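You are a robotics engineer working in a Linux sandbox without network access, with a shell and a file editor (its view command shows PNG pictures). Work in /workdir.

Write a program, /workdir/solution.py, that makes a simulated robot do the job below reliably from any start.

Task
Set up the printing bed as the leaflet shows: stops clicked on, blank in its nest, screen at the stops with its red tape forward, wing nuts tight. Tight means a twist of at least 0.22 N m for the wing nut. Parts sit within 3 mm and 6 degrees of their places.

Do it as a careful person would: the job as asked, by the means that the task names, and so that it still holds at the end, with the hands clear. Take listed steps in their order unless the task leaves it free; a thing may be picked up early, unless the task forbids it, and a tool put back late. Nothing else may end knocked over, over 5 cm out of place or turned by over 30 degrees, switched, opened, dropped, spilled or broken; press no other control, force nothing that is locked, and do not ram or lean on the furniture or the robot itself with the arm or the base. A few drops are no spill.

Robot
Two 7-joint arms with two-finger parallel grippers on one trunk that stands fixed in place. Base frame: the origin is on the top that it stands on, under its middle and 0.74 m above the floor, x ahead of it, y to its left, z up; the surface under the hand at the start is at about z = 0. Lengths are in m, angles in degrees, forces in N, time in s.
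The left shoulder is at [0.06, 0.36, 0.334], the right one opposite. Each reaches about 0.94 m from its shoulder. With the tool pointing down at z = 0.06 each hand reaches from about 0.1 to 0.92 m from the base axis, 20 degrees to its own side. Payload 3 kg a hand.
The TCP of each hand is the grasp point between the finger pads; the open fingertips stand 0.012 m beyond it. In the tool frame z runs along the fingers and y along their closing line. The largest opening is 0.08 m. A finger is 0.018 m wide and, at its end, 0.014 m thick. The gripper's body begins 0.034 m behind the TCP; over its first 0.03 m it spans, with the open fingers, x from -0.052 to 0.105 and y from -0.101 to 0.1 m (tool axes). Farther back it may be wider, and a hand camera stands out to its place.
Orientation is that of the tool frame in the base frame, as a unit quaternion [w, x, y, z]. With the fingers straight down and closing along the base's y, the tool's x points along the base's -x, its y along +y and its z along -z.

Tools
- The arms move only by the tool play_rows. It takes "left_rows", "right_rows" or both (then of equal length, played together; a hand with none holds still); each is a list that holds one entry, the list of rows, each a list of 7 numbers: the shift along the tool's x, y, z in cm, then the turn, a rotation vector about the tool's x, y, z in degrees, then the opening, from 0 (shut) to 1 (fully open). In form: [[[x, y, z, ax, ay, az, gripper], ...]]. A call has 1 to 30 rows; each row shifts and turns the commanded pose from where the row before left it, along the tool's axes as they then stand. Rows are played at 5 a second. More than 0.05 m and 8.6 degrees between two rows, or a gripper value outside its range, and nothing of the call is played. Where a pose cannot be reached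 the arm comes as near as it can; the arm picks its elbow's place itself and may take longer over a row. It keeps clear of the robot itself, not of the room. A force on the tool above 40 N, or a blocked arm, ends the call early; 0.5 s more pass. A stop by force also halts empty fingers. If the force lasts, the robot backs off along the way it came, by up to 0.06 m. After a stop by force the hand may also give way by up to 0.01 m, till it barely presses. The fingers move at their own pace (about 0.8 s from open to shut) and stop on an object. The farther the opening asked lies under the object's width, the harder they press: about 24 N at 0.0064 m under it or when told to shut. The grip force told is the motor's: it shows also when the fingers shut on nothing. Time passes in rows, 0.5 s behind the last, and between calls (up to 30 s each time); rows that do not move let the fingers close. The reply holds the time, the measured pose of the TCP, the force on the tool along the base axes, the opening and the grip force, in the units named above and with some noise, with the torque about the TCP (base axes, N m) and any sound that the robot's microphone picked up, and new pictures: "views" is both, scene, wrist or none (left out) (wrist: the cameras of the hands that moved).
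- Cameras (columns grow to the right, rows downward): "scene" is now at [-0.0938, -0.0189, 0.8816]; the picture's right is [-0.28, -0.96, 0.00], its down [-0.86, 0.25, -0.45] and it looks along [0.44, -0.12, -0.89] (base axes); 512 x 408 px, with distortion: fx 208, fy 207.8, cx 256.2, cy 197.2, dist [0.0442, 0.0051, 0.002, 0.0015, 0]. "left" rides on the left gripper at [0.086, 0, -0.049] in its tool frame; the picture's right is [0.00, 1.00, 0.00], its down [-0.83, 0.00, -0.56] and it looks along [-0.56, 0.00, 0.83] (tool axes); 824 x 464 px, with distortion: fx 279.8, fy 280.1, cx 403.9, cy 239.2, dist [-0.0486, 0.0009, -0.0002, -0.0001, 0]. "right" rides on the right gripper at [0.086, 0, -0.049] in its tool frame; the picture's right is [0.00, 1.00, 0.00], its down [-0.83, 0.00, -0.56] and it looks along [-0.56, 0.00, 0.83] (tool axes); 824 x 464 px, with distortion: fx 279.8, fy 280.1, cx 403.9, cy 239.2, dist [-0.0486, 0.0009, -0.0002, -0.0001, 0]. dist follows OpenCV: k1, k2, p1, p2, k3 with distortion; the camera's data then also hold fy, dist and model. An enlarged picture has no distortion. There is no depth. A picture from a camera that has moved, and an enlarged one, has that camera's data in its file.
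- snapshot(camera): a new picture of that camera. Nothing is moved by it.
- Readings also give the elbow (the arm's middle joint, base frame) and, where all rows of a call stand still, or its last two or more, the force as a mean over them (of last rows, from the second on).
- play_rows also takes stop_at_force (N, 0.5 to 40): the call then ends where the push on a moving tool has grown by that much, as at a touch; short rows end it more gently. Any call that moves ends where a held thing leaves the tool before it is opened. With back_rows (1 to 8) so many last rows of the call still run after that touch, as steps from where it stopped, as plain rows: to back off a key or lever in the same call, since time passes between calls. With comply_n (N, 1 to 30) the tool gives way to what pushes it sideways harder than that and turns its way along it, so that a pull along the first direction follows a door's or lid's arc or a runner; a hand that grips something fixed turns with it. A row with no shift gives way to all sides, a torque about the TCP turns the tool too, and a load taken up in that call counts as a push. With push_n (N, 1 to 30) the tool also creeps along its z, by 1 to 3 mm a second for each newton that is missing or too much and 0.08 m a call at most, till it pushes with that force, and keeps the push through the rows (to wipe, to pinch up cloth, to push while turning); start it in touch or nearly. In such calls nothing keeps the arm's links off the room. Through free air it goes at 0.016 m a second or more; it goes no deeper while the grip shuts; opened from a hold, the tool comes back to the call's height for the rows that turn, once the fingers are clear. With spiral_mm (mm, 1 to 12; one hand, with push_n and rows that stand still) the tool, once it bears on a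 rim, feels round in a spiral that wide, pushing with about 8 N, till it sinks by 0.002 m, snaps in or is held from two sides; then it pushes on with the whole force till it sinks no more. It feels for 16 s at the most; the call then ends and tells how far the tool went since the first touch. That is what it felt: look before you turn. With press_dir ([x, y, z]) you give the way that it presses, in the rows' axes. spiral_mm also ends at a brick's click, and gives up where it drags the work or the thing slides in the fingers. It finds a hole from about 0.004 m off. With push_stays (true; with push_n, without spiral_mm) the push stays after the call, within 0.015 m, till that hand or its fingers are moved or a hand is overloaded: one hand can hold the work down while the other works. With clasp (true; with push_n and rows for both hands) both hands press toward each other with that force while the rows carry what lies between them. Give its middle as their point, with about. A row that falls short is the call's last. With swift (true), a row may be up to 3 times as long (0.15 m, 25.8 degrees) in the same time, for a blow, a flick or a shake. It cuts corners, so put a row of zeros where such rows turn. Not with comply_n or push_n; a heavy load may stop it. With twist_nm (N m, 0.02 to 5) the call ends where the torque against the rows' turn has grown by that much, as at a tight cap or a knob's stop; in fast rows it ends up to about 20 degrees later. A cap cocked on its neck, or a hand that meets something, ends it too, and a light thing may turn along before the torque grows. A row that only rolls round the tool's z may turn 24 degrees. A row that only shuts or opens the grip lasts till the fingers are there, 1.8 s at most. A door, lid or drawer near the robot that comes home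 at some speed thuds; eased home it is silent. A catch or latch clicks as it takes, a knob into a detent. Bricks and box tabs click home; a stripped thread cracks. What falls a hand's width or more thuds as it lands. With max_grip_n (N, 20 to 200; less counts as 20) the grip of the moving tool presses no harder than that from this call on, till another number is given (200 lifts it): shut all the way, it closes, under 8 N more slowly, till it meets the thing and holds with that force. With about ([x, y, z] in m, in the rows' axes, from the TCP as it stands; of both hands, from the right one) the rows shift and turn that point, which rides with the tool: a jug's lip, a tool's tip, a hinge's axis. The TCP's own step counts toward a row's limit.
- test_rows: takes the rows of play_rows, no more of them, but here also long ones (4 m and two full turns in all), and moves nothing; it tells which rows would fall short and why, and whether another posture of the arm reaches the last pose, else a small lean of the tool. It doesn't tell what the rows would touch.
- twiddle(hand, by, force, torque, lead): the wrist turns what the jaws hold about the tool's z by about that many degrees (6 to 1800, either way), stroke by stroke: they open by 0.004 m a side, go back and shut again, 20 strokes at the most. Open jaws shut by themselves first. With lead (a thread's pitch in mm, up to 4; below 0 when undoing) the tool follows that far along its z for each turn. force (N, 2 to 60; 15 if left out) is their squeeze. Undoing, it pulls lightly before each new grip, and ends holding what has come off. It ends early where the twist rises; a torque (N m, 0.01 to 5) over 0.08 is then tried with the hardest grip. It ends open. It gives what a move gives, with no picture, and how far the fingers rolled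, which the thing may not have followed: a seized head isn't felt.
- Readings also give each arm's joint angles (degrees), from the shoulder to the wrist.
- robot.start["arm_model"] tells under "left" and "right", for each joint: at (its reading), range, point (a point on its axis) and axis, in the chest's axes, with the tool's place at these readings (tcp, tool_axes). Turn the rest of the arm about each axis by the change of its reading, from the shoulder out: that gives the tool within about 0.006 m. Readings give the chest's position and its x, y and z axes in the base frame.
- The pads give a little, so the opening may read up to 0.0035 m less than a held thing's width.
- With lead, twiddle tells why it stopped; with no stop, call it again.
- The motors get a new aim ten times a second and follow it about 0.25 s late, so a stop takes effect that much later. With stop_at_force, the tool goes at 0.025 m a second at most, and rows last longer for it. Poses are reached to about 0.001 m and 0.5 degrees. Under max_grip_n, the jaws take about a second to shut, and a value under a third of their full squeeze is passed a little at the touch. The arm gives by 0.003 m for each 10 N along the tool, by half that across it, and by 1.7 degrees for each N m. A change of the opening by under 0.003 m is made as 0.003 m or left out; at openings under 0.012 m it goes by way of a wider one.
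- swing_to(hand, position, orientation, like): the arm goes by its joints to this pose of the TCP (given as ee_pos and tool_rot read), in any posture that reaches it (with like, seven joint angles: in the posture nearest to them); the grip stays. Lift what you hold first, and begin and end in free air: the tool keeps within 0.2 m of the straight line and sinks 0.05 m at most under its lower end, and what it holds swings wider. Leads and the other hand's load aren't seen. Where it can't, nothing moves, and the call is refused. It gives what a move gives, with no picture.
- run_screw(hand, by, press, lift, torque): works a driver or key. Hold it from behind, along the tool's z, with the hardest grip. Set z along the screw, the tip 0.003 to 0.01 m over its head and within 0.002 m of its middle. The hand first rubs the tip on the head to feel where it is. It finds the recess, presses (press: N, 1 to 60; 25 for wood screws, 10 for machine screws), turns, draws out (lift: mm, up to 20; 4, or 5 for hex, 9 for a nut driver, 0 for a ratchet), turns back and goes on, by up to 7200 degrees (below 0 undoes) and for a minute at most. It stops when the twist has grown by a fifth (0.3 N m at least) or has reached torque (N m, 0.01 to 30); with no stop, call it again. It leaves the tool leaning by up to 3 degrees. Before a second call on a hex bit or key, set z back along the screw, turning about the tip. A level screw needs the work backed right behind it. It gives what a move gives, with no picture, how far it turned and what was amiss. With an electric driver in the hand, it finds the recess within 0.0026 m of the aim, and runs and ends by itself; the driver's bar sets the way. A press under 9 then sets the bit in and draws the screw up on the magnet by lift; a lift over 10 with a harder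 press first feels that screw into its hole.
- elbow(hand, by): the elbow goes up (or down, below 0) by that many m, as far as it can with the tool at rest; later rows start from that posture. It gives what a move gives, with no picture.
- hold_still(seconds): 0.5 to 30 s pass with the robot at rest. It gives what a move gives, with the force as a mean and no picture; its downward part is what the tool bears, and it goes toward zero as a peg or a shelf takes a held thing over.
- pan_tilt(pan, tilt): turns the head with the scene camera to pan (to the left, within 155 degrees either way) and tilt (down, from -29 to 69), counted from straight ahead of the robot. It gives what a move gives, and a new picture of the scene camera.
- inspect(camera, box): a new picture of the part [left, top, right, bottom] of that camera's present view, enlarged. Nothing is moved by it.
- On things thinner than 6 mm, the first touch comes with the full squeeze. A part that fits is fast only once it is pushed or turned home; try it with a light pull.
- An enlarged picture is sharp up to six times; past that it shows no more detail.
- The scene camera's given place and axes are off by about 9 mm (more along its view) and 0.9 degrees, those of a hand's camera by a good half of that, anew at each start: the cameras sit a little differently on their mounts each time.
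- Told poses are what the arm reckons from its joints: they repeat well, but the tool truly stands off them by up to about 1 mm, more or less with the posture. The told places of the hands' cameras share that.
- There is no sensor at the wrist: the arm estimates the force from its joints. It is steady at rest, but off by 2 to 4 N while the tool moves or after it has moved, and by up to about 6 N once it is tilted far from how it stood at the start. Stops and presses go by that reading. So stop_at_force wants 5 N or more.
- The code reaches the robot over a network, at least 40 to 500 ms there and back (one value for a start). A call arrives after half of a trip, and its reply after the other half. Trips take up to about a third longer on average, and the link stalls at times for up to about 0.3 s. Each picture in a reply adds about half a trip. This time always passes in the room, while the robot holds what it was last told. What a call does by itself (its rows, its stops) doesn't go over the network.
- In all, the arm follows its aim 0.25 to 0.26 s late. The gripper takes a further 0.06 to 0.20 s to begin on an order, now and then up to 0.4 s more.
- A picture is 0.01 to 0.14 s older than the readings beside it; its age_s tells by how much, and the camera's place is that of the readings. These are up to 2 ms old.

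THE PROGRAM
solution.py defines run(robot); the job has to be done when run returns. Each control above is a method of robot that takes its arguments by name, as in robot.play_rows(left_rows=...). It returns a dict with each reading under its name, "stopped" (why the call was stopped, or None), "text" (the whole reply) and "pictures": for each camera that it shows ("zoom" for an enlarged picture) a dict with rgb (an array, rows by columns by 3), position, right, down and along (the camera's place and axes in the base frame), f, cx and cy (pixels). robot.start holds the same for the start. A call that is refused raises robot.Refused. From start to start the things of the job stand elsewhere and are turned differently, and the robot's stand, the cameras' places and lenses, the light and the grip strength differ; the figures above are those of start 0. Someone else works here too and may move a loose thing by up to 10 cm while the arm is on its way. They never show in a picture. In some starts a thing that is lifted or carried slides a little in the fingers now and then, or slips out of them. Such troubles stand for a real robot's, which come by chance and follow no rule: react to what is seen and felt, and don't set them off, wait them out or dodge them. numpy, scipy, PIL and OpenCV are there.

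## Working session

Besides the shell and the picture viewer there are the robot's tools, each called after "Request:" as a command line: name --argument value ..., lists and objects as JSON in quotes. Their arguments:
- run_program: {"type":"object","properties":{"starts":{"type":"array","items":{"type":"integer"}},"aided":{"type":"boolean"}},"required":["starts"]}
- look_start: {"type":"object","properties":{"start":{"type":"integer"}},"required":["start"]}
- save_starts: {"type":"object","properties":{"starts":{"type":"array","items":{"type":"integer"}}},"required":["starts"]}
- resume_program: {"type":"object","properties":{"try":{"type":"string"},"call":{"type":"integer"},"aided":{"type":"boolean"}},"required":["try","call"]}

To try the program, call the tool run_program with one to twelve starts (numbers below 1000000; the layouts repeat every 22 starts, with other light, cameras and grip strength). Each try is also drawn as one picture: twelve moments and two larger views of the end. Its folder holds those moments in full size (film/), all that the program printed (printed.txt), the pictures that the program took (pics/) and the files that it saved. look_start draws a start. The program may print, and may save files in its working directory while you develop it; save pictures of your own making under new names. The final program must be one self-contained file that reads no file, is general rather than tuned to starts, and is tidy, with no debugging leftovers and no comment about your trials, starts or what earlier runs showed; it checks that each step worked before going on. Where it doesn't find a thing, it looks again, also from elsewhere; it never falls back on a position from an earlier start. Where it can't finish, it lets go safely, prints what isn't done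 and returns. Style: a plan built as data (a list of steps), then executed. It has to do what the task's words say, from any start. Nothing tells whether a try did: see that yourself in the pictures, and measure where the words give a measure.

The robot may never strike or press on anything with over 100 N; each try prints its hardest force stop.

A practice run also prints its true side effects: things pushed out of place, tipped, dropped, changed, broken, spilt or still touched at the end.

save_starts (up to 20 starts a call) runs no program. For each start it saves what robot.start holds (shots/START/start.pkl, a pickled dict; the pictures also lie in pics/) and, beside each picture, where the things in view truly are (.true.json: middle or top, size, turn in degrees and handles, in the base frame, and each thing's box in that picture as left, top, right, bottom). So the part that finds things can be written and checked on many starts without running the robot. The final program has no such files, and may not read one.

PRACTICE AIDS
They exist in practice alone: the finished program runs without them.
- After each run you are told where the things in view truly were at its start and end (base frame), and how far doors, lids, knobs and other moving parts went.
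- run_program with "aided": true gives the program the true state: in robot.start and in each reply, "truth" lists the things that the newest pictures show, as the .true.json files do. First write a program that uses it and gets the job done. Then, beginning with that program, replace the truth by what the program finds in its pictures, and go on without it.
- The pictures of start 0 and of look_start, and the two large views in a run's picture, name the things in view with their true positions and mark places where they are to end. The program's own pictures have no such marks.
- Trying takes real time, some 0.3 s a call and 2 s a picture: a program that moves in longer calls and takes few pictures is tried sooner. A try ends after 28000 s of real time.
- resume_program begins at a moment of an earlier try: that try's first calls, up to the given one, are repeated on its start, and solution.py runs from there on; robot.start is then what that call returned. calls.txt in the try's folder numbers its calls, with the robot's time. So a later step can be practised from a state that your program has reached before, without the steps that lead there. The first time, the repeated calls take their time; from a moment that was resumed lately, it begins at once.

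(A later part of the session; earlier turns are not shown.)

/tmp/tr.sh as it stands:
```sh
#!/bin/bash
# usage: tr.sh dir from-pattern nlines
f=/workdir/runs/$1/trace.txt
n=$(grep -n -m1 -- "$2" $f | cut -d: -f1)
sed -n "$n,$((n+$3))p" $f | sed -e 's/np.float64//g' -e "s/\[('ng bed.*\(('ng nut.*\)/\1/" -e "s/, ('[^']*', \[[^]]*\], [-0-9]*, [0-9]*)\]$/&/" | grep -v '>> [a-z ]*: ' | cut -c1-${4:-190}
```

```bash
cd /workdir; /tmp/tr.sh 039_start66 'done: second front' 150 230; ls runs/039_start66 | head -100
```

```text
[ 298.8 #189]  ways blank/0(247.7,137.8,12.0 y117.5) q0.86 86 {'rfit': (2.5), 'rshunt': (6.2), 'lfit': (7.2), 'lshunt': (7.8)}
[ 298.8 #189] TAKE right blank/0(247.7,137.8,12.0 y117.5) q0.86 fit tool (247.7,137.8,25.0 y117.5 p0)
[ 306.7 #191]  swing left True (479.0,74.8,407.5 y-17.0 p-19) [ 28   3   6 101   3  95  16] off plan 4.0
[ 308.5 #192]  swing left True (380.0,360.1,600.0 y-0.0 p-20) [ -2 -23   2 100   0 123  -1] off plan 0.0
[ 310.6 #193]  swing right True (469.3,-88.0,384.2 y57.6 p-10) [ 24  -5  10 115  -2  81 -23] off plan 3.0
[ 312.5 #194]  swing right True (247.7,137.8,165.0 y117.5 p0) [ 53  12  16 131  -6  38 -44] off plan 3.0
[ 314.5 #197]   recognise blank/0(247.6,137.9,12.1 y117.5) q0.83 
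[ 314.5 #197]   located blank/0(247.7,137.8,12.0 y117.5) q0.86 [(' blank', [248, 138, 15], -63, 0)]
[ 317.4 #199]   located blank/0(247.8,137.7,12.0 y117.5) q0.97 [(' blank', [248, 138, 15], -63, 0)]
[ 323.1 #202]   shut 53.7 (247.8,138.4,25.3 y117.7 p0) F [ 2.1 -0.2  0.6]
[ 325.0 #204]   held q0.93 w53.7 [ 0.24 -0.32  0.17] [ 0.59  0.12 -0.17] tilt 0.0
[ 325.0 #204] PLACE blank
[ 327.9 #205]   stopped swing_to stopped (right hand): the held thing left the tool; the commanded pose is now the measured one
[ 327.9 #205]    heard: thud
[ 327.9 #205] TROUBLE the right hand has lost its hold ('ng nut', [298, -373, 8], 17, 90)]
[ 331.4 #209]   recognise blank/0(487.5,88.5,5.3 y165.5) q0.95 lean11 
[ 331.4 #209] RETRIEVED False blank/0(487.5,88.5,5.3 y165.5) q0.95 lean11 [(' blank', [488, 87, 8], -15, 11)]
[ 331.4 #209]  ways blank/0(487.5,88.5,5.3 y165.5) q0.95 lean11 172 {'rshunt': (11.1), 'lshunt': (11.1)}
[ 331.4 #209] TAKE right blank/0(487.5,88.5,5.3 y165.5) q0.95 lean11 shunt tool (510.4,81.3,17.7 y-14.5 p0)
[ 339.8 #210]  swing right True (510.4,81.3,157.7 y-14.5 p0) [ 47  26  -3 109   2  45  58] off plan 0.0
[ 341.1 #213]   recognise blank/0(487.3,87.2,0.1 y165.7) q0.70 
[ 341.1 #213]   located blank/0(487.5,87.4,5.3 y165.5) q0.89 lean11 [(' blank', [488, 87, 8], -15, 11)]
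[ 344.0 #215]   located blank/0(487.5,87.5,5.3 y165.6) q0.98 lean11 [(' blank', [488, 87, 8], -15, 11)]
[ 353.4 #218]   shut 23.8 (512.4,82.4,25.7 y-14.6 p1) F [ 1.5  0.3 14.9]
[ 355.1 #220]   held q0.08 w3.7 [-0.  0.  0.] [-0. -0. -0.] tilt -0.1
[ 355.1 #220] PUT DOWN
[ 366.7 #221]  swing right True (454.4,310.1,157.5 y-0.0 p-0) [58 55  3 59 -2 66 60] off plan 1.0
[ 370.2 #225] TROUBLE the right hand was held up ('ng nut', [298, -373, 8], 17, 90)]
[ 371.9 #226] PUT DOWN
[ 381.2 #228]  swing right True (454.4,310.1,157.5 y-0.0 p-0) [58 55  3 59 -2 66 60] off plan 1.0
[ 384.4 #232] TROUBLE the right hand was held up ('ng nut', [298, -373, 8], 17, 90)]
[ 386.2 #233] PUT DOWN
[ 396.4 #235]  swing right True (454.4,310.1,157.5 y-0.0 p-0) [58 55  3 59 -2 66 60] off plan 1.0
[ 399.8 #239] TROUBLE the right hand was held up ('ng nut', [298, -373, 8], 17, 90)]
[ 401.5 #240] PUT DOWN
[ 410.5 #242]  swing right True (454.4,310.1,157.5 y-0.0 p-0) [58 55  3 59 -2 66 60] off plan 1.0
[ 414.0 #246]   stopped play_rows stopped in row 4 (right hand): the force on the tool passed its limit at 40 N (the readings are from after the stop); the commande
[ 414.0 #246] TROUBLE the right hand was held up ('ng nut', [298, -373, 8], 17, 90)]
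[ 415.8 #247] PUT DOWN
[ 426.7 #249]  swing right True (454.4,310.1,157.5 y-0.0 p-0) [58 55  3 59 -3 66 60] off plan 1.0
[ 429.9 #253]   stopped play_rows stopped in row 4 (right hand): the held thing left the tool; the commanded pose is now the measured one
[ 429.9 #253] TROUBLE the right hand has lost its hold ('ng nut', [298, -373, 8], 17, 90)]
[ 434.9 #257]  route via [ -3 -23   2 100   0 123  -1]
[ 438.6 #258]  swing right True (586.9,-62.6,445.6 y0.6 p-9) [28 16  3 79 -1 95 30] off plan 0.0
[ 441.4 #259]  swing right True (380.0,-359.9,600.0 y0.0 p-20) [ -2 -23   2 100   0 123  -1] off plan 0.0
[ 444.1 #260]  swing right True (350.0,150.6,380.0 y-20.0 p-22) [ 51   9   3 101  21  78  68] off plan 2.0
[ 449.4 #263]  swing right True (350.0,-129.4,380.0 y20.0 p-22) [ 36 -19  -1 129   6  91  14] off plan 1.0
[ 450.6 #266]   recognise blank/0(431.6,331.9,0.0 y-9.1) q0.27 
[ 455.0 #267]  swing right True (350.0,-429.4,380.0 y-20.0 p-22) [ -4 -32  -9 140  -1  94   9] off plan 0.0
[ 461.1 #270]  swing right True (587.9,-99.5,348.7 y-21.0 p-16) [20 15  4 95  8 84 43] off plan 1.0
[ 463.4 #271]  swing right True (458.8,316.1,170.0 y-30.0 p-30) [45 62 15 50 17 74 78] off plan 0.0
[ 468.3 #274]  swing right True (579.0,-35.8,444.4 y-8.6 p-17) [20 19 10 75  8 98 39] off plan 1.0
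[ 470.6 #275]  swing right True (380.0,-359.9,600.0 y-0.0 p-20) [ -2 -23   2 100   0 123  -1] off plan 0.0
[ 473.9 #276]  swing left True (300.0,290.6,300.0 y-20.0 p-22) [-27 -50  40 156  20  89 -29] off plan 1.0
[ 475.1 #279]   recognise blank/0(583.3,-81.4,0.0 y88.4) q0.24 
[ 475.1 #280]   recognise blank/0(582.1,-53.5,0.0 y92.2) q0.67 
[ 475.1 #280] RETRIEVED False blank/0(582.1,-53.5,0.0 y92.2) q0.67 [(' blank', [429, 310, 28], 0, 90)]
[ 475.1 #280]  ways blank/0(582.1,-53.5,0.0 y92.2) q0.67 86 {}
[ 475.1 #280]  ways blank/0(582.1,-53.5,0.0 y92.2) q0.67 56 {}
[ 475.1 #280] DRAG blank/0(582.1,-53.5,0.0 y92.2) q0.67
[ 475.1 #280] TROUBLE no hand reaches the blank where it seems to lie ('ng nut', [298, -373, 8], 17, 90)]
[ 485.5 #281]  swing left True (380.0,360.1,600.0 y-0.0 p-20) [ -3 -23   2 100   0 123  -1] off plan 0.0
[ 487.4 #282]  swing right True (350.0,-129.4,380.0 y20.0 p-22) [ 33 -19   2 129   6  91  14] off plan 1.0
[ 488.6 #285]   recognise blank/0(430.8,325.7,0.0 y-9.1) q0.24 
[ 493.7 #286]  swing right True (380.0,-359.9,600.0 y-0.0 p-20) [ -3 -23   2 100   0 123  -1] off plan 0.0
[ 495.6 #287]  swing left True (350.0,150.6,380.0 y-20.0 p-22) [ -1 -25  30 131  13  94   2] off plan 0.0
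[ 499.9 #290]  swing left True (380.0,360.1,600.0 y-0.0 p-20) [ -3 -23   2 100   0 123  -1] off plan 0.0
[ 501.9 #291]  swing right True (350.0,-429.4,380.0 y-20.0 p-22) [-16 -32   1 140   2  94   4] off plan 1.0
[ 507.3 #294]  swing right True (586.0,-109.4,346.7 y-20.6 p-18) [14 14  8 96 10 84 41] off plan 0.0
[ 509.7 #295]  swing right True (458.0,309.9,170.0 y-30.0 p-30) [45 60 15 53 17 72 77] off plan 0.0
[ 514.9 #298]  swing right True (350.0,-129.4,380.0 y20.0 p-22) [ 36 -19  -1 129   6  91  14] off plan 1.0
[ 516.1 #301]   recognise blank/0(430.8,325.9,0.0 y-9.1) q0.24 
[ 516.1 #302]   recognise blank/0(585.9,-185.0,0.0 y92.1) q0.31 
[ 516.1 #303]   recognise blank/0(692.3,-733.9,0.0 y152.1) q0.11 
[ 516.1 #304]   recognise blank/0(581.5,-253.8,12.0 y92.1) q0.36 
[ 516.1 #305]   recognise blank/0(569.1,-357.3,0.0 y92.1) q0.22 
[ 516.1 #306]   recognise blank/0(580.3,-29.0,0.0 y92.4) q0.36 
[ 526.0 #307]  swing right True (300.0,70.6,300.0 y160.0 p-22) [ 59  -7   8 133 -26  56 -78] off plan 5.0
[ 527.2 #310]   recognise blank/0(429.0,332.7,0.0 y0.0) q0.31 
[ 527.2 #311]   recognise blank/0(401.9,324.3,12.0 y0.0) q0.20 
[ 527.2 #312]   recognise blank/0(11.9,-507.8,0.0 y58.6) q0.24 
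[ 527.2 #313]   recognise blank/0(469.7,317.9,12.0 y0.0) q0.18 
[ 535.1 #314]  swing right True (380.0,-359.9,600.0 y-0.0 p-20) [ -2 -23   2 100   0 123  -1] off plan 0.0
[ 535.1 #314]  route via [ 59  22  15  78  30 163  20]
[ 542.9 #315]  swing left True (126.1,-31.8,529.2 y-65.2 p-74) [ 57  22  17  78  30 163  21] off plan 1.0
[ 546.5 #316]  swing left True (300.0,-379.4,300.0 y180.0 p-22) [ 65  45  20  60 -37  75 -91] off plan 1.0
[ 547.6 #319]   recognise blank/0(573.3,-44.5,12.0 y95.1) q0.14 
[ 547.6 #319]  route via [ 58  22  16  78  30 163  21]
[ 557.6 #320]  swing left True (126.5,-31.6,529.3 y-65.4 p-75) [ 59  22  15  78  30 163  20] off plan 1.0
[ 560.4 #321]  swing left True (380.0,360.1,600.0 y-0.0 p-20) [ -3 -23   2 100   1 123  -1] off plan 0.0
[ 563.1 #322]  swing right True (350.0,150.6,380.0 y-20.0 p-22) [ 51   9   3 101  21  78  68] off plan 3.0
[ 564.3 #325]   recognise blank/0(574.5,-37.7,12.0 y92.2) q0.35 
[ 564.3 #326]   recognise blank/0(613.1,-39.4,0.0 y162.9) q0.51 
[ 564.3 #327]   recognise blank/0(431.1,302.8,0.0 y152.7) q0.09 
[ 572.4 #328]  swing right True (350.0,-429.4,380.0 y-20.0 p-22) [-12 -32  -2 140   1  94   6] off plan 0.0
[ 573.6 #331]   recognise blank/0(589.5,-226.2,12.0 y92.2) q0.34 
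[ 573.6 #332]   recognise blank/0(696.4,-728.9,12.0 y27.5) q0.09 
[ 573.6 #333]   recognise blank/0(594.9,-173.5,0.0 y92.2) q0.28 
[ 573.6 #334]   recognise blank/0(590.5,-250.9,12.0 y92.2) q0.35 
[ 581.2 #335]  swing right True (380.0,-359.9,600.0 y-0.0 p-20) [ -4 -23   3 100   1 123  -1] off plan 1.0
[ 583.8 #336]  swing left True (300.0,290.6,300.0 y-20.0 p-22) [-27 -50  40 155  20  89 -28] off plan 1.0
[ 585.0 #339]   recognise blank/0(582.7,-60.6,0.0 y92.2) q0.62 
[ 585.0 #339]  ways blank/0(582.7,-60.6,0.0 y92.2) q0.62 86 {}
[ 585.0 #339]  ways blank/0(582.7,-60.6,0.0 y92.2) q0.62 56 {}
[ 585.0 #339] DRAG blank/0(582.7,-60.6,0.0 y92.2) q0.62
[ 585.0 #339] TROUBLE no hand reaches the blank where it seems to lie ('ng nut', [298, -373, 8], 17, 90)]
[ 592.4 #340]  swing left True (380.0,360.1,600.0 y-0.0 p-20) [ -3 -23   2 100   1 123  -1] off plan 0.0
[ 594.2 #341]  swing right True (350.0,-129.4,380.0 y20.0 p-22) [ 27 -19   7 129   7  92  13] off plan 1.0
[ 595.4 #344]   recognise blank/0(429.4,318.7,12.0 y-9.2) q0.27 
[ 600.3 #345]  swing right True (380.0,-359.9,600.0 y-0.0 p-20) [ -3 -23   2 100   0 123  -1] off plan 0.0
[ 602.2 #346]  swing left True (350.0,150.6,380.0 y-20.0 p-22) [ -1 -25  29 131  13  94   2] off plan 0.0
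[ 606.7 #349]  swing left True (380.0,360.1,600.0 y-0.0 p-20) [ -3 -23   2 100   1 123  -1] off plan 0.0
[ 608.8 #350]  swing right True (350.0,-429.4,380.0 y-20.0 p-22) [-16 -32   1 140   2  94   4] off plan 1.0
[ 615.0 #353]  swing right True (579.5,-113.9,346.8 y-20.7 p-18) [13 12  9 99 10 83 40] off plan 1.0
[ 618.0 #354]  swing right True (456.6,302.9,178.2 y-30.0 p-30) [43 57 16 57 17 72 77] off plan 1.0
[ 622.8 #357]  swing right True (350.0,-129.4,380.0 y20.0 p-22) [ 34 -19   1 130   6  91  14] off plan 4.0
[ 624.0 #360]   recognise blank/0(431.7,332.4,0.0 y-9.1) q0.27 
[ 624.0 #361]   recognise blank/0(586.2,-184.6,0.0 y92.2) q0.31 
[ 624.0 #362]   recognise blank/0(687.9,-701.8,12.0 y123.2) q0.19 
[ 624.0 #363]   recognise blank/0(598.8,-254.8,0.0 y91.4) q0.35 
[ 624.0 #364]   recognise blank/0(569.4,-357.3,0.0 y92.2) q0.22 
[ 624.0 #365]   recognise blank/0(597.8,-292.1,0.0 y79.8) q0.11 
[ 635.3 #366]  swing right True (300.0,70.6,300.0 y160.0 p-22) [ 61  -7   6 133 -26  56 -78] off plan 3.0
[ 636.5 #369]   recognise blank/0(429.1,336.1,0.0 y0.0) q0.31 
[ 636.5 #370]   recognise blank/0(403.5,324.3,12.0 y0.0) q0.20 
[ 636.5 #371]   recognise blank/0(12.2,-507.6,-0.0 y58.7) q0.25 
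[ 636.5 #372]   recognise blank/0(467.5,317.9,12.0 y0.0) q0.18 
[ 644.4 #373]  swing right True (380.0,-359.9,600.0 y-0.0 p-20) [ -3 -23   2 100   0 123  -1] off plan 0.0
[ 644.4 #373]  route via [ 59  22  15  78  30 163  20]
[ 651.2 #374]  swing left True (126.5,-32.0,529.4 y-65.2 p-74) [ 55  22  19  78  30 163  22] off plan 4.0
[ 654.8 #375]  swing left True (300.0,-379.4,300.0 y180.0 p-22) [ 65  45  21  60 -38  75 -91] off plan 1.0
[ 656.0 #378]   recognise blank/0(580.8,-12.9,0.0 y101.2) q0.11 
[ 656.0 #378]  route via [ 58  22  16  78  30 163  21]
[ 667.0 #379]  swing left True (126.5,-31.5,529.1 y-65.4 p-75) [ 58  22  16  78  30 163  21] off plan 0.0
[ 670.4 #380]  swing left True (380.0,360.1,600.0 y-0.0 p-20) [ -2 -23   2 100   0 123  -1] off plan 0.0
[ 673.2 #381]  swing right True (350.0,150.6,380.0 y-20.0 p-22) [ 51   9   3 101  21  78  68] off plan 3.0
[ 674.4 #384]   recognise blank/0(574.5,-37.8,12.0 y92.2) q0.35 
[ 674.4 #385]   recognise blank/0(605.3,-34.6,12.0 y162.9) q0.50 
[ 674.4 #386]   recognise blank/0(434.4,310.4,0.0 y155.0) q0.09 
[ 681.5 #387]  swing right True (350.0,-429.4,380.0 y-20.0 p-22) [-12 -32  -3 140   1  94   6] off plan 0.0
[ 682.7 #390]   recognise blank/0(589.2,-226.0,12.0 y92.2) q0.35 
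[ 682.7 #391]   recognise blank/0(703.0,-743.3,12.0 y24.9) q0.09 
calls.txt
film
film.png
o001_rec86.jpg
o002_rec68.jpg
o003_rec72.jpg
o004_rec88.jpg
o005_rec81.jpg
o006_rec87.jpg
o007_rec60.jpg
o008_rec56.jpg
o009_rec67.jpg
o010_rec89.jpg
o011_pick.jpg
o012_held.jpg
o013_rec86.jpg
o014_rec0.jpg
o015_rec0.jpg
o016_rec84.jpg
o017_trouble.jpg
o018_rec90.jpg
o019_pick.jpg
o020_held.jpg
o021_rec92.jpg
o022_pick.jpg
o023_held.jpg
o024_rec83.jpg
o025_pick.jpg
o026_trouble.jpg
o027_rec95.jpg
o028_rec70.jpg
o029_pick.jpg
o030_held.jpg
o031_trouble.jpg
o032_trouble.jpg
o033_trouble.jpg
o034_trouble.jpg
o035_trouble.jpg
o036_rec27.jpg
o037_rec24.jpg
o038_rec67.jpg
o039_trouble.jpg
o040_rec24.jpg
o041_rec24.jpg
o042_rec31.jpg
o043_rec11.jpg
o044_rec36.jpg
o045_rec22.jpg
o046_rec36.jpg
o047_rec31.jpg
o048_rec20.jpg
o049_rec24.jpg
o050_rec18.jpg
o051_rec14.jpg
o052_rec35.jpg
o053_rec51.jpg
o054_rec9.jpg
o055_rec34.jpg
o056_rec9.jpg
o057_rec28.jpg
o058_rec35.jpg
o059_rec62.jpg
o060_trouble.jpg
o061_rec27.jpg
o062_rec27.jpg
o063_rec31.jpg
o064_rec19.jpg
o065_rec35.jpg
o066_rec22.jpg
o067_rec11.jpg
o068_rec31.jpg
o069_rec20.jpg
o070_rec25.jpg
o071_rec18.jpg
o072_rec11.jpg
o073_rec35.jpg
o074_rec50.jpg
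o075_rec9.jpg
o076_rec35.jpg
o077_rec9.jpg
o078_rec35.jpg
o079_rec28.jpg
o080_rec57.jpg
o081_trouble.jpg
o082_rec23.jpg
o083_rec27.jpg
o084_rec30.jpg
o085_rec10.jpg
o086_rec34.jpg
o087_rec22.jpg
o088_rec37.jpg
o089_rec31.jpg
o090_rec21.jpg
o091_rec20.jpg
o092_rec18.jpg
o093_rec11.jpg
o094_rec35.jpg
o095_rec50.jpg
o096_rec9.jpg
o097_rec35.jpg
```

```bash
cd /workdir; python3 /tmp/mo.py 3 0.6 'runs/039_start66/o02[79]*' 'runs/039_start66/o03[01568]*' ; cat /tmp/mo.py; sed -n 212,226p runs/039_start66/calls.txt | cut -c1-250
```

```text
[]
import cv2,numpy as np,sys,glob
cols=int(sys.argv[1]); sc=float(sys.argv[2]); fs=[f for a in sys.argv[3:] for f in sorted(glob.glob('/workdir/runs/'+a))]; print([f.split('/')[-1] for f in fs])
ims=[cv2.resize(cv2.imread(f),(int(824*sc),int(464*sc)),interpolation=cv2.INTER_AREA) for f in fs]
while len(ims)%cols: ims.append(ims[0]*0)
cv2.imwrite('/tmp/m.png',np.vstack([np.hstack(ims[i:i+cols]) for i in range(0,len(ims),cols)]))
212 341.1 s play_rows
213 341.4 s inspect
214 344.0 s play_rows
215 344.2 s inspect
216 346.0 s play_rows
217 347.5 s play_rows
218 353.4 s play_rows
219 355.1 s play_rows
220 355.4 s snapshot
221 366.7 s swing_to
222 367.0 s test_rows
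223 368.2 s hold_still
224 368.4 s snapshot
225 370.2 s play_rows
226 371.9 s hold_stillTraceback (most recent call last):
  File "/tmp/mo.py", line 5, in <module>
    cv2.imwrite('/tmp/m.png',np.vstack([np.hstack(ims[i:i+cols]) for i in range(0,len(ims),cols)]))
                             ~~~~~~~~~^^^^^^^^^^^^^^^^^^^^^^^^^^^^^^^^^^^^^^^^^^^^^^^^^^^^^^^^^^^^
    return _nx.concatenate(arrs, 0, dtype=dtype, casting=casting)
           ~~~~~~~~~~~~~~~^^^^^^^^^^^^^^^^^^^^^^^^^^^^^^^^^^^^^^^
ValueError: need at least one array to concatenate
```

View /tmp/m.png

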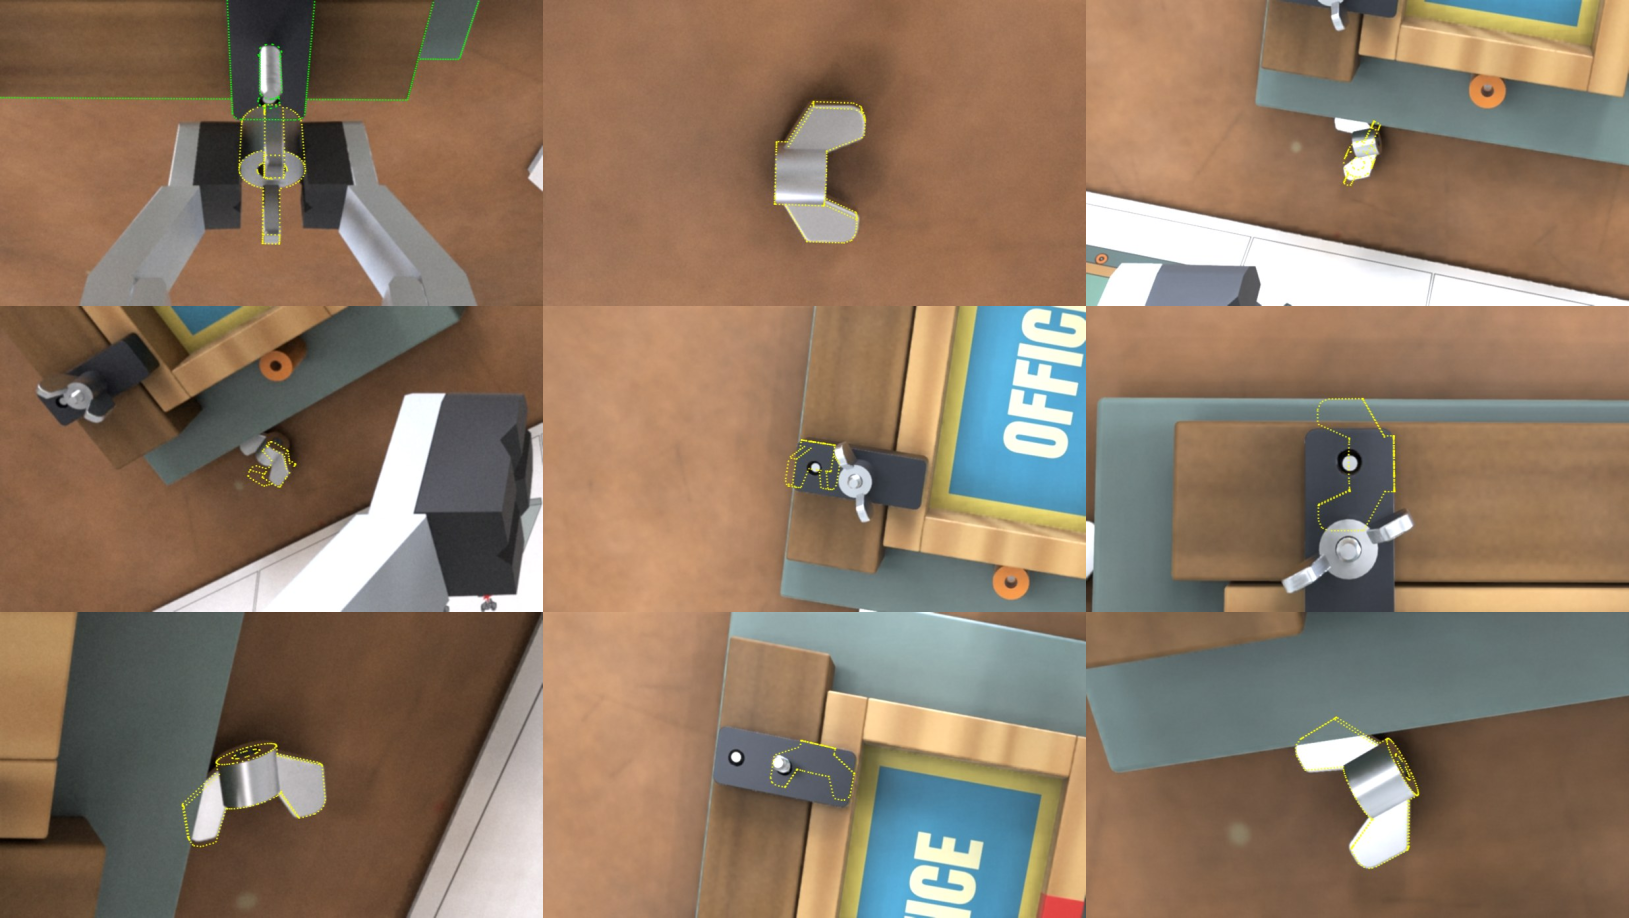

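```bash
cd /workdir; python3 /tmp/mo.py 3 0.66 '039_start66/o02[79]*' '039_start66/o03[01568]*' '039_start66/o04[79]*'
```

```text
['o027_rec95.jpg', 'o029_pick.jpg', 'o030_held.jpg', 'o031_trouble.jpg', 'o035_trouble.jpg', 'o036_rec27.jpg', 'o038_rec67.jpg', 'o047_rec31.jpg', 'o049_rec24.jpg']
```

View /tmp/m.png

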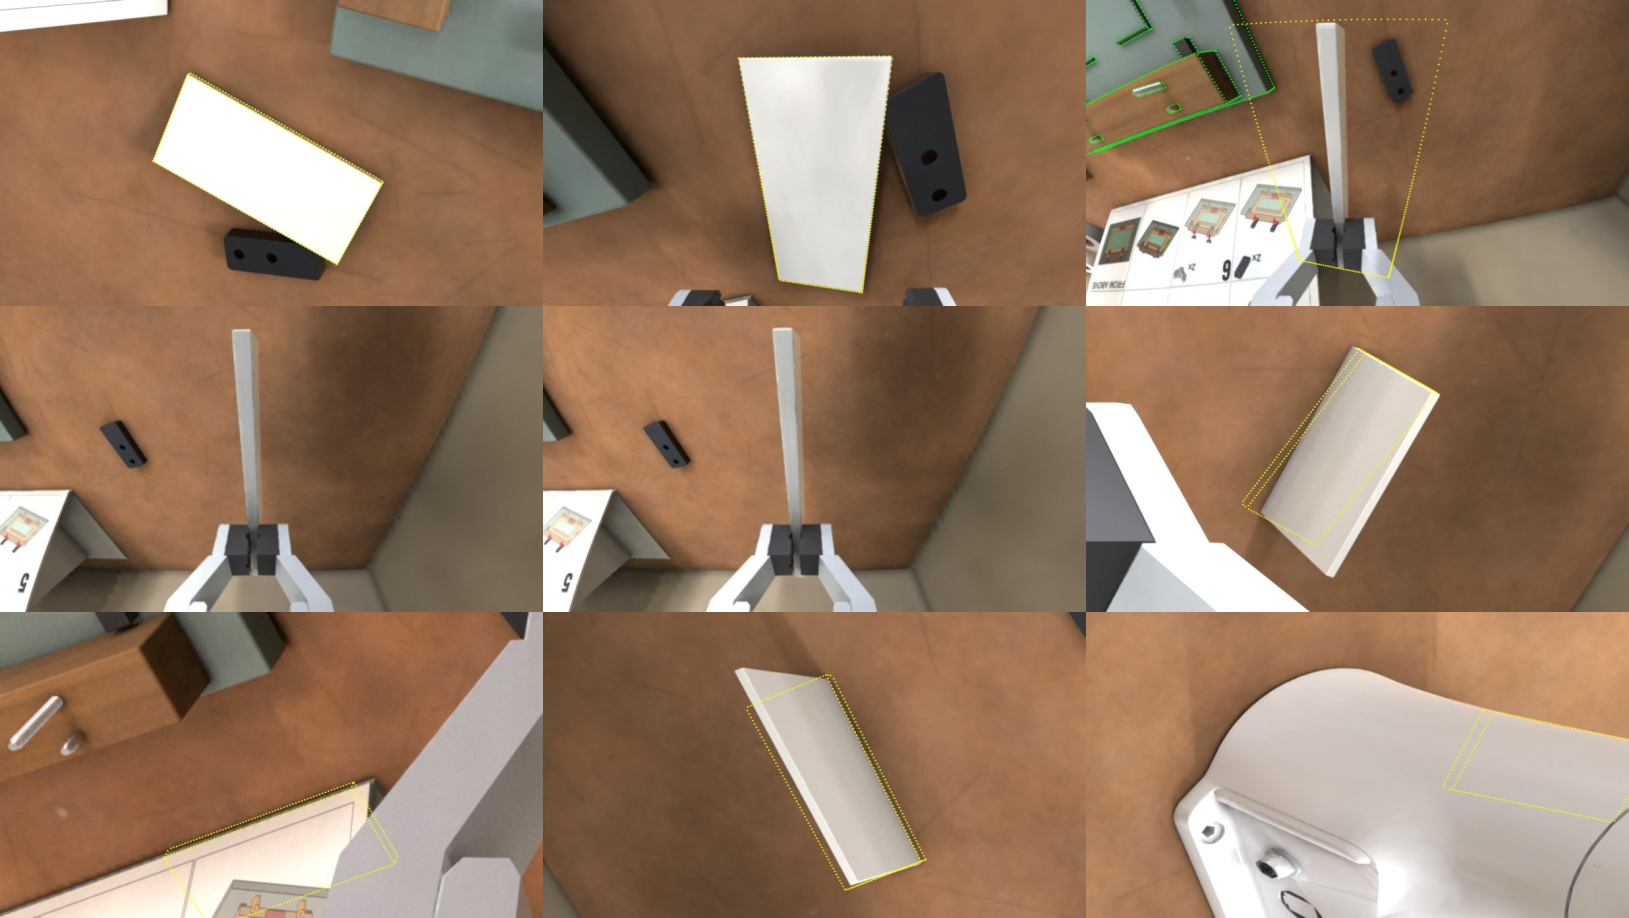

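```bash
cd /workdir; cat /tmp/sub.py; cat dev/load.py | head -60; cat dev/resume.py dev/skip50.py; ls dev; ls runs/039_start66/pics | sed -n 1,400p | tr '\n' ' ' | cut -c1-2500
```

```text
def sub(f,a,b):
    f='/workdir/'+f; s=open(f).read(); assert s.count(a)==1,(f,a,s.count(a))
    open(f,'w').write(s.replace(a,b))
def between(f,a,z,b):
    f='/workdir/'+f; s=open(f).read(); assert s.count(a)==1,(f,a,s.count(a)); i=s.index(a); j=s.index(z,i) if z else len(s)
    open(f,'w').write(s[:i]+b+s[j:])
import glob,pickle,json,time,sys
for _f in sorted(glob.glob('/workdir/src/[0-8]*.py')): exec(compile(open(_f).read(),_f,'exec'))
np.set_printoptions(precision=3,suppress=True,linewidth=200)
class Fake:
    Refused=KeyError
    def __init__(s,n): s.start=pickle.load(open(f'/workdir/shots/{n}/start.pkl','rb'))
def truth(n):
    th={}
    for c in ['scene','left','right']:
        for t in json.load(open(f'/workdir/shots/{n}/pics/000_{c}.true.json'))['things']: th[(t['name'],tuple(t['centre']))]=t
    return list(th.values())
def surveys():
    out={}
    for f in sorted(glob.glob('/workdir/runs/01[01]_start*/survey.pkl')):
        out[int(f.split('start')[1].split('/')[0])]=pickle.load(open(f,'rb'))
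    return dict(sorted(out.items()))
def things_of(S):
    th={}
    for s in S:
        T=s[3] if isinstance(s[3],list) else s[3]['things']
        for t in T: th[(t['name'],tuple(t['centre']))]=t
    return list(th.values())
from PIL import Image
def loadpic(f):
    d=json.load(open(f+'.json')); d['rgb']=np.array(Image.open(f+'.png').convert('RGB')); return d
def overlay(v,items,gain=1.3,crop=None,scale=1,dots=4):
    im=np.clip(v.rgb*gain,0,255).astype(np.uint8)[...,::-1].copy()
    if scale!=1: im=cv2.resize(im,None,fx=scale,fy=scale,interpolation=cv2.INTER_CUBIC)
    cols=[(0,255,255),(0,255,0),(255,0,255),(255,255,0),(0,0,255)]
    allu=[]
    for k,(shape,pose) in enumerate(items):
        pts,_=shape.outline(moved(inverse(pose),v.pose[:3,3]),dots/v.scale(pose[:3,3])/scale)
        u=(v.project(moved(pose,pts))+0.5)*scale-0.5; u=u[(np.abs(u)<4000).all(1)]; allu.append(u)
        for q in u: cv2.circle(im,tuple((q*16).astype(int).tolist()),9,cols[k%5],-1,cv2.LINE_AA,4)
    if crop:
        c=np.vstack(allu).mean(0).astype(int); im=cv2.copyMakeBorder(im,crop,crop,crop,crop,cv2.BORDER_CONSTANT)
        c=np.clip(c,0,np.array(im.shape[1::-1])-2*crop); im=im[c[1]:c[1]+2*crop,c[0]:c[0]+2*crop]
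    return im
def sheet(ims,cols,out='/tmp/m.png'):
    h=max(i.shape[0] for i in ims);w=max(i.shape[1] for i in ims)
    W=np.zeros((h*((len(ims)+cols-1)//cols),w*cols,3),np.uint8)
    for k,i in enumerate(ims): W[k//cols*h:k//cols*h+i.shape[0],k%cols*w:k%cols*w+i.shape[1]]=i
    cv2.imwrite(out,W)


_run2 = run
def run(robot):
    st = robot.start
    for n in ('left', 'right'):
        if n not in st['pictures']: st['pictures'][n] = robot.snapshot(camera=n)['pictures'][n]
    if 'arm_model' not in st: st['arm_model'] = _MODEL
    _run2(robot)
_MODEL = {'left': {'at': [20.83, 14.88, 4.86, 106.36, -1.48, 58.8, 26.27], 'range': [[-164.0, 164.0], [-99.0, 99.0], [-164.0, 164.0], [6.0, 174.0], [-164.0, 164.0], [-33.0, 179.0], [-209.0, 119.0]], 'point': [[0.06, 0.36, 0.0], [0.06, 0.36, 0.0], [0.1358, 0.3311, 0.3054], [0.2076, 0.2964, 0.2843], [0.5414, 0.1339, 0.1561], [0.5414, 0.1339, 0.1561], [0.6203, 0.0949, 0.0491]], 'axis': [[0.0, 0.0, -1.0], [0.3556, 0.9346, 0.0], [-0.24, 0.0913, -0.9665], [0.4309, 0.9022, -0.0218], [-0.7671, 0.3789, 0.5177], [0.443, 0.8965, 0.0003], [-0.0004, -0.0001, 1.0]], 'slides': [False, False, False, False, False, False, False], 'tcp': [0.6204, 0.0949, -0.0509], 'tool_axes': [[-1.0, 0.0004, -0.0004], [0.0004, 1.0, 0.0001], [0.0004, 0.0001, -1.0]]}, 'right': {'at': [-3.39, -36.49, 0.12, 149.79, 0.08, 66.64, -3.28], 'range': [[-164.0, 164.0], [-99.0, 99.0], [-164.0, 164.0], [6.0, 174.0], [-164.0, 164.0], [-33.0, 179.0], [-209.0, 119.0]], 'point': [[0.06, -0.36, 0.0], [0.06, -0.36, 0.0], [-0.1276, -0.3489, 0.2541], [-0.0614, -0.3526, 0.3031], [0.3233, -0.3748, 0.227], [0.3233, -0.3748, 0.227], [0.4113, -0.38, 0.1201]], 'axis': [[0.0, 0.0, 1.0], [0.0591, 0.9983, 0.0], [-0.5936, 0.0351, 0.804], [0.0574, 0.9984, -0.0013], [0.9169, -0.0532, -0.3955], [0.0579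, 0.9983, 0.0], [0.0011, -0.0001, -1.0]], 'slides': [False, False, False, False, False, False, False], 'tcp': [0.4114, -0.38, 0.0201], 'tool_axes': [[-1.0, 0.0007, -0.0011], [0.0007, 1.0, -0.0001], [0.0011, -0.0001, -1.0]]}}


_K = 3
_DONE = PLAN[:_K]; del PLAN[:_K]; del PLAN[1:]
_sv = Bench.survey
def _survey(b):
    for s in _DONE:
        b.mounted.append((s.kind, s.seat)); b.built = b.built.joined(s.kind.shape, s.seat)

    _sv(b)
    b.fixed.append((WOOD, flat(0.2642, 0.1123, 91.5, 0.012)))
Bench.survey = _survey
col.py
debug.py
devlib.py
load.py
meas.py
meas2.py
resume.py
skip50.py
t_cal.py
t_drop.py
t_find.py
t_fit.py
t_job.py
t_land.py
t_map.py
t_plan.py
t_probe.py
t_reach.py
t_rec.py
t_tape.py
trace.py
x1.py
x10.py
x11.py
x2.py
x3.py
x4.py
x5.py
x6.py
x7.py
x8.py
x9.py
x_turn.py
000_left.json 000_left.png 000_right.json 000_right.png 000_scene.json 000_scene.png 004_left.json 004_left.png 008_right.json 008_right.png 015_right.json 015_right.png 020_right.json 020_right.png 025_right.json 025_right.png 028_right.json 028_right.png 035_left.json 035_left.png 039_left.json 039_left.png 042_left.json 042_left.png 047_left.json 047_left.png 051_left.json 051_left.png 055_left.json 055_left.png 056_zoom.json 056_zoom.png 057_zoom.json 057_zoom.png 059_zoom.json 059_zoom.png 060_zoom.json 060_zoom.png 061_zoom.json 061_zoom.png 062_zoom.json 062_zoom.png 063_zoom.json 063_zoom.png 064_zoom.json 064_zoom.png 069_right.json 069_right.png 070_zoom.json 070_zoom.png 074_right.json 074_right.png 080_zoom.json 080_zoom.png 083_zoom.json 083_zoom.png 089_zoom.json 089_zoom.png 093_zoom.json 093_zoom.png 094_right.json 094_right.png 097_zoom.json 097_zoom.png 098_right.json 098_right.png 128_zoom.json 128_zoom.png 131_zoom.json 131_zoom.png 133_left.json 133_left.png 134_zoom.json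 134_zoom.png 140_zoom.json 140_zoom.png 142_zoom.json 142_zoom.png 148_zoom.json 148_zoom.png 152_zoom.json 152_zoom.png 153_right.json 153_right.png 155_zoom.json 155_zoom.png 156_right.json 156_right.png 185_zoom.json 185_zoom.png 187_zoom.json 187_zoom.png 193_zoom.json 193_zoom.png 197_zoom.json 197_zoom.png 198_left.json 198_left.png 200_zoom.json 200_zoom.png 201_left.json 201_left.png 230_zoom.json 230_zoom.png 232_zoom.json 232_zoom.png 237_right.json 237_right.png 242_right.json 242_right.png 243_zoom.json 243_zoom.png 247_zoom.json 247_zoom.png 249_zoom.json 249_zoom.png 255_right.json 255_right.png 260_right.json 260_right.png 267_right.json 267_right.png 275_right.json 275_right.png 283_right.json 283_right.png 290_right.json 290_right.png 296_right.json 296_right.png 301_right.json 301_right.png 304_right.json 304_right.png 305_zoom.json 305_zoom.png 309_right.json 309_right.png 313_right.json 313_right.png 318_left.json 318_left.png 319_zoom.json 319_zoom.png 320_zoom.json 320_zoom.png 325_right.json 325_right.png 326_zoom.json 326_zoom.png 330_left.json 330_left.png 334_right.json 334_right.png 338_right.json 338_right.png 342_right.json 342_right.png 343_zoom.json 343_zoom.png 344_zoom.json 344_zoom.png 345_zoom.json 345_zoom.png 346_zoom.json 346_zoom.png 347_zoom.json 347_zoom.png 348_zoom.json 348_zoom.png 351_right.json 351_right.png 352_zoom.json 352_zoom.png 353_zoom.json 353_zoom.png 354_zoom.json 354_zoom.png 355_zoom.json 355_zoom.png 361_left
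```

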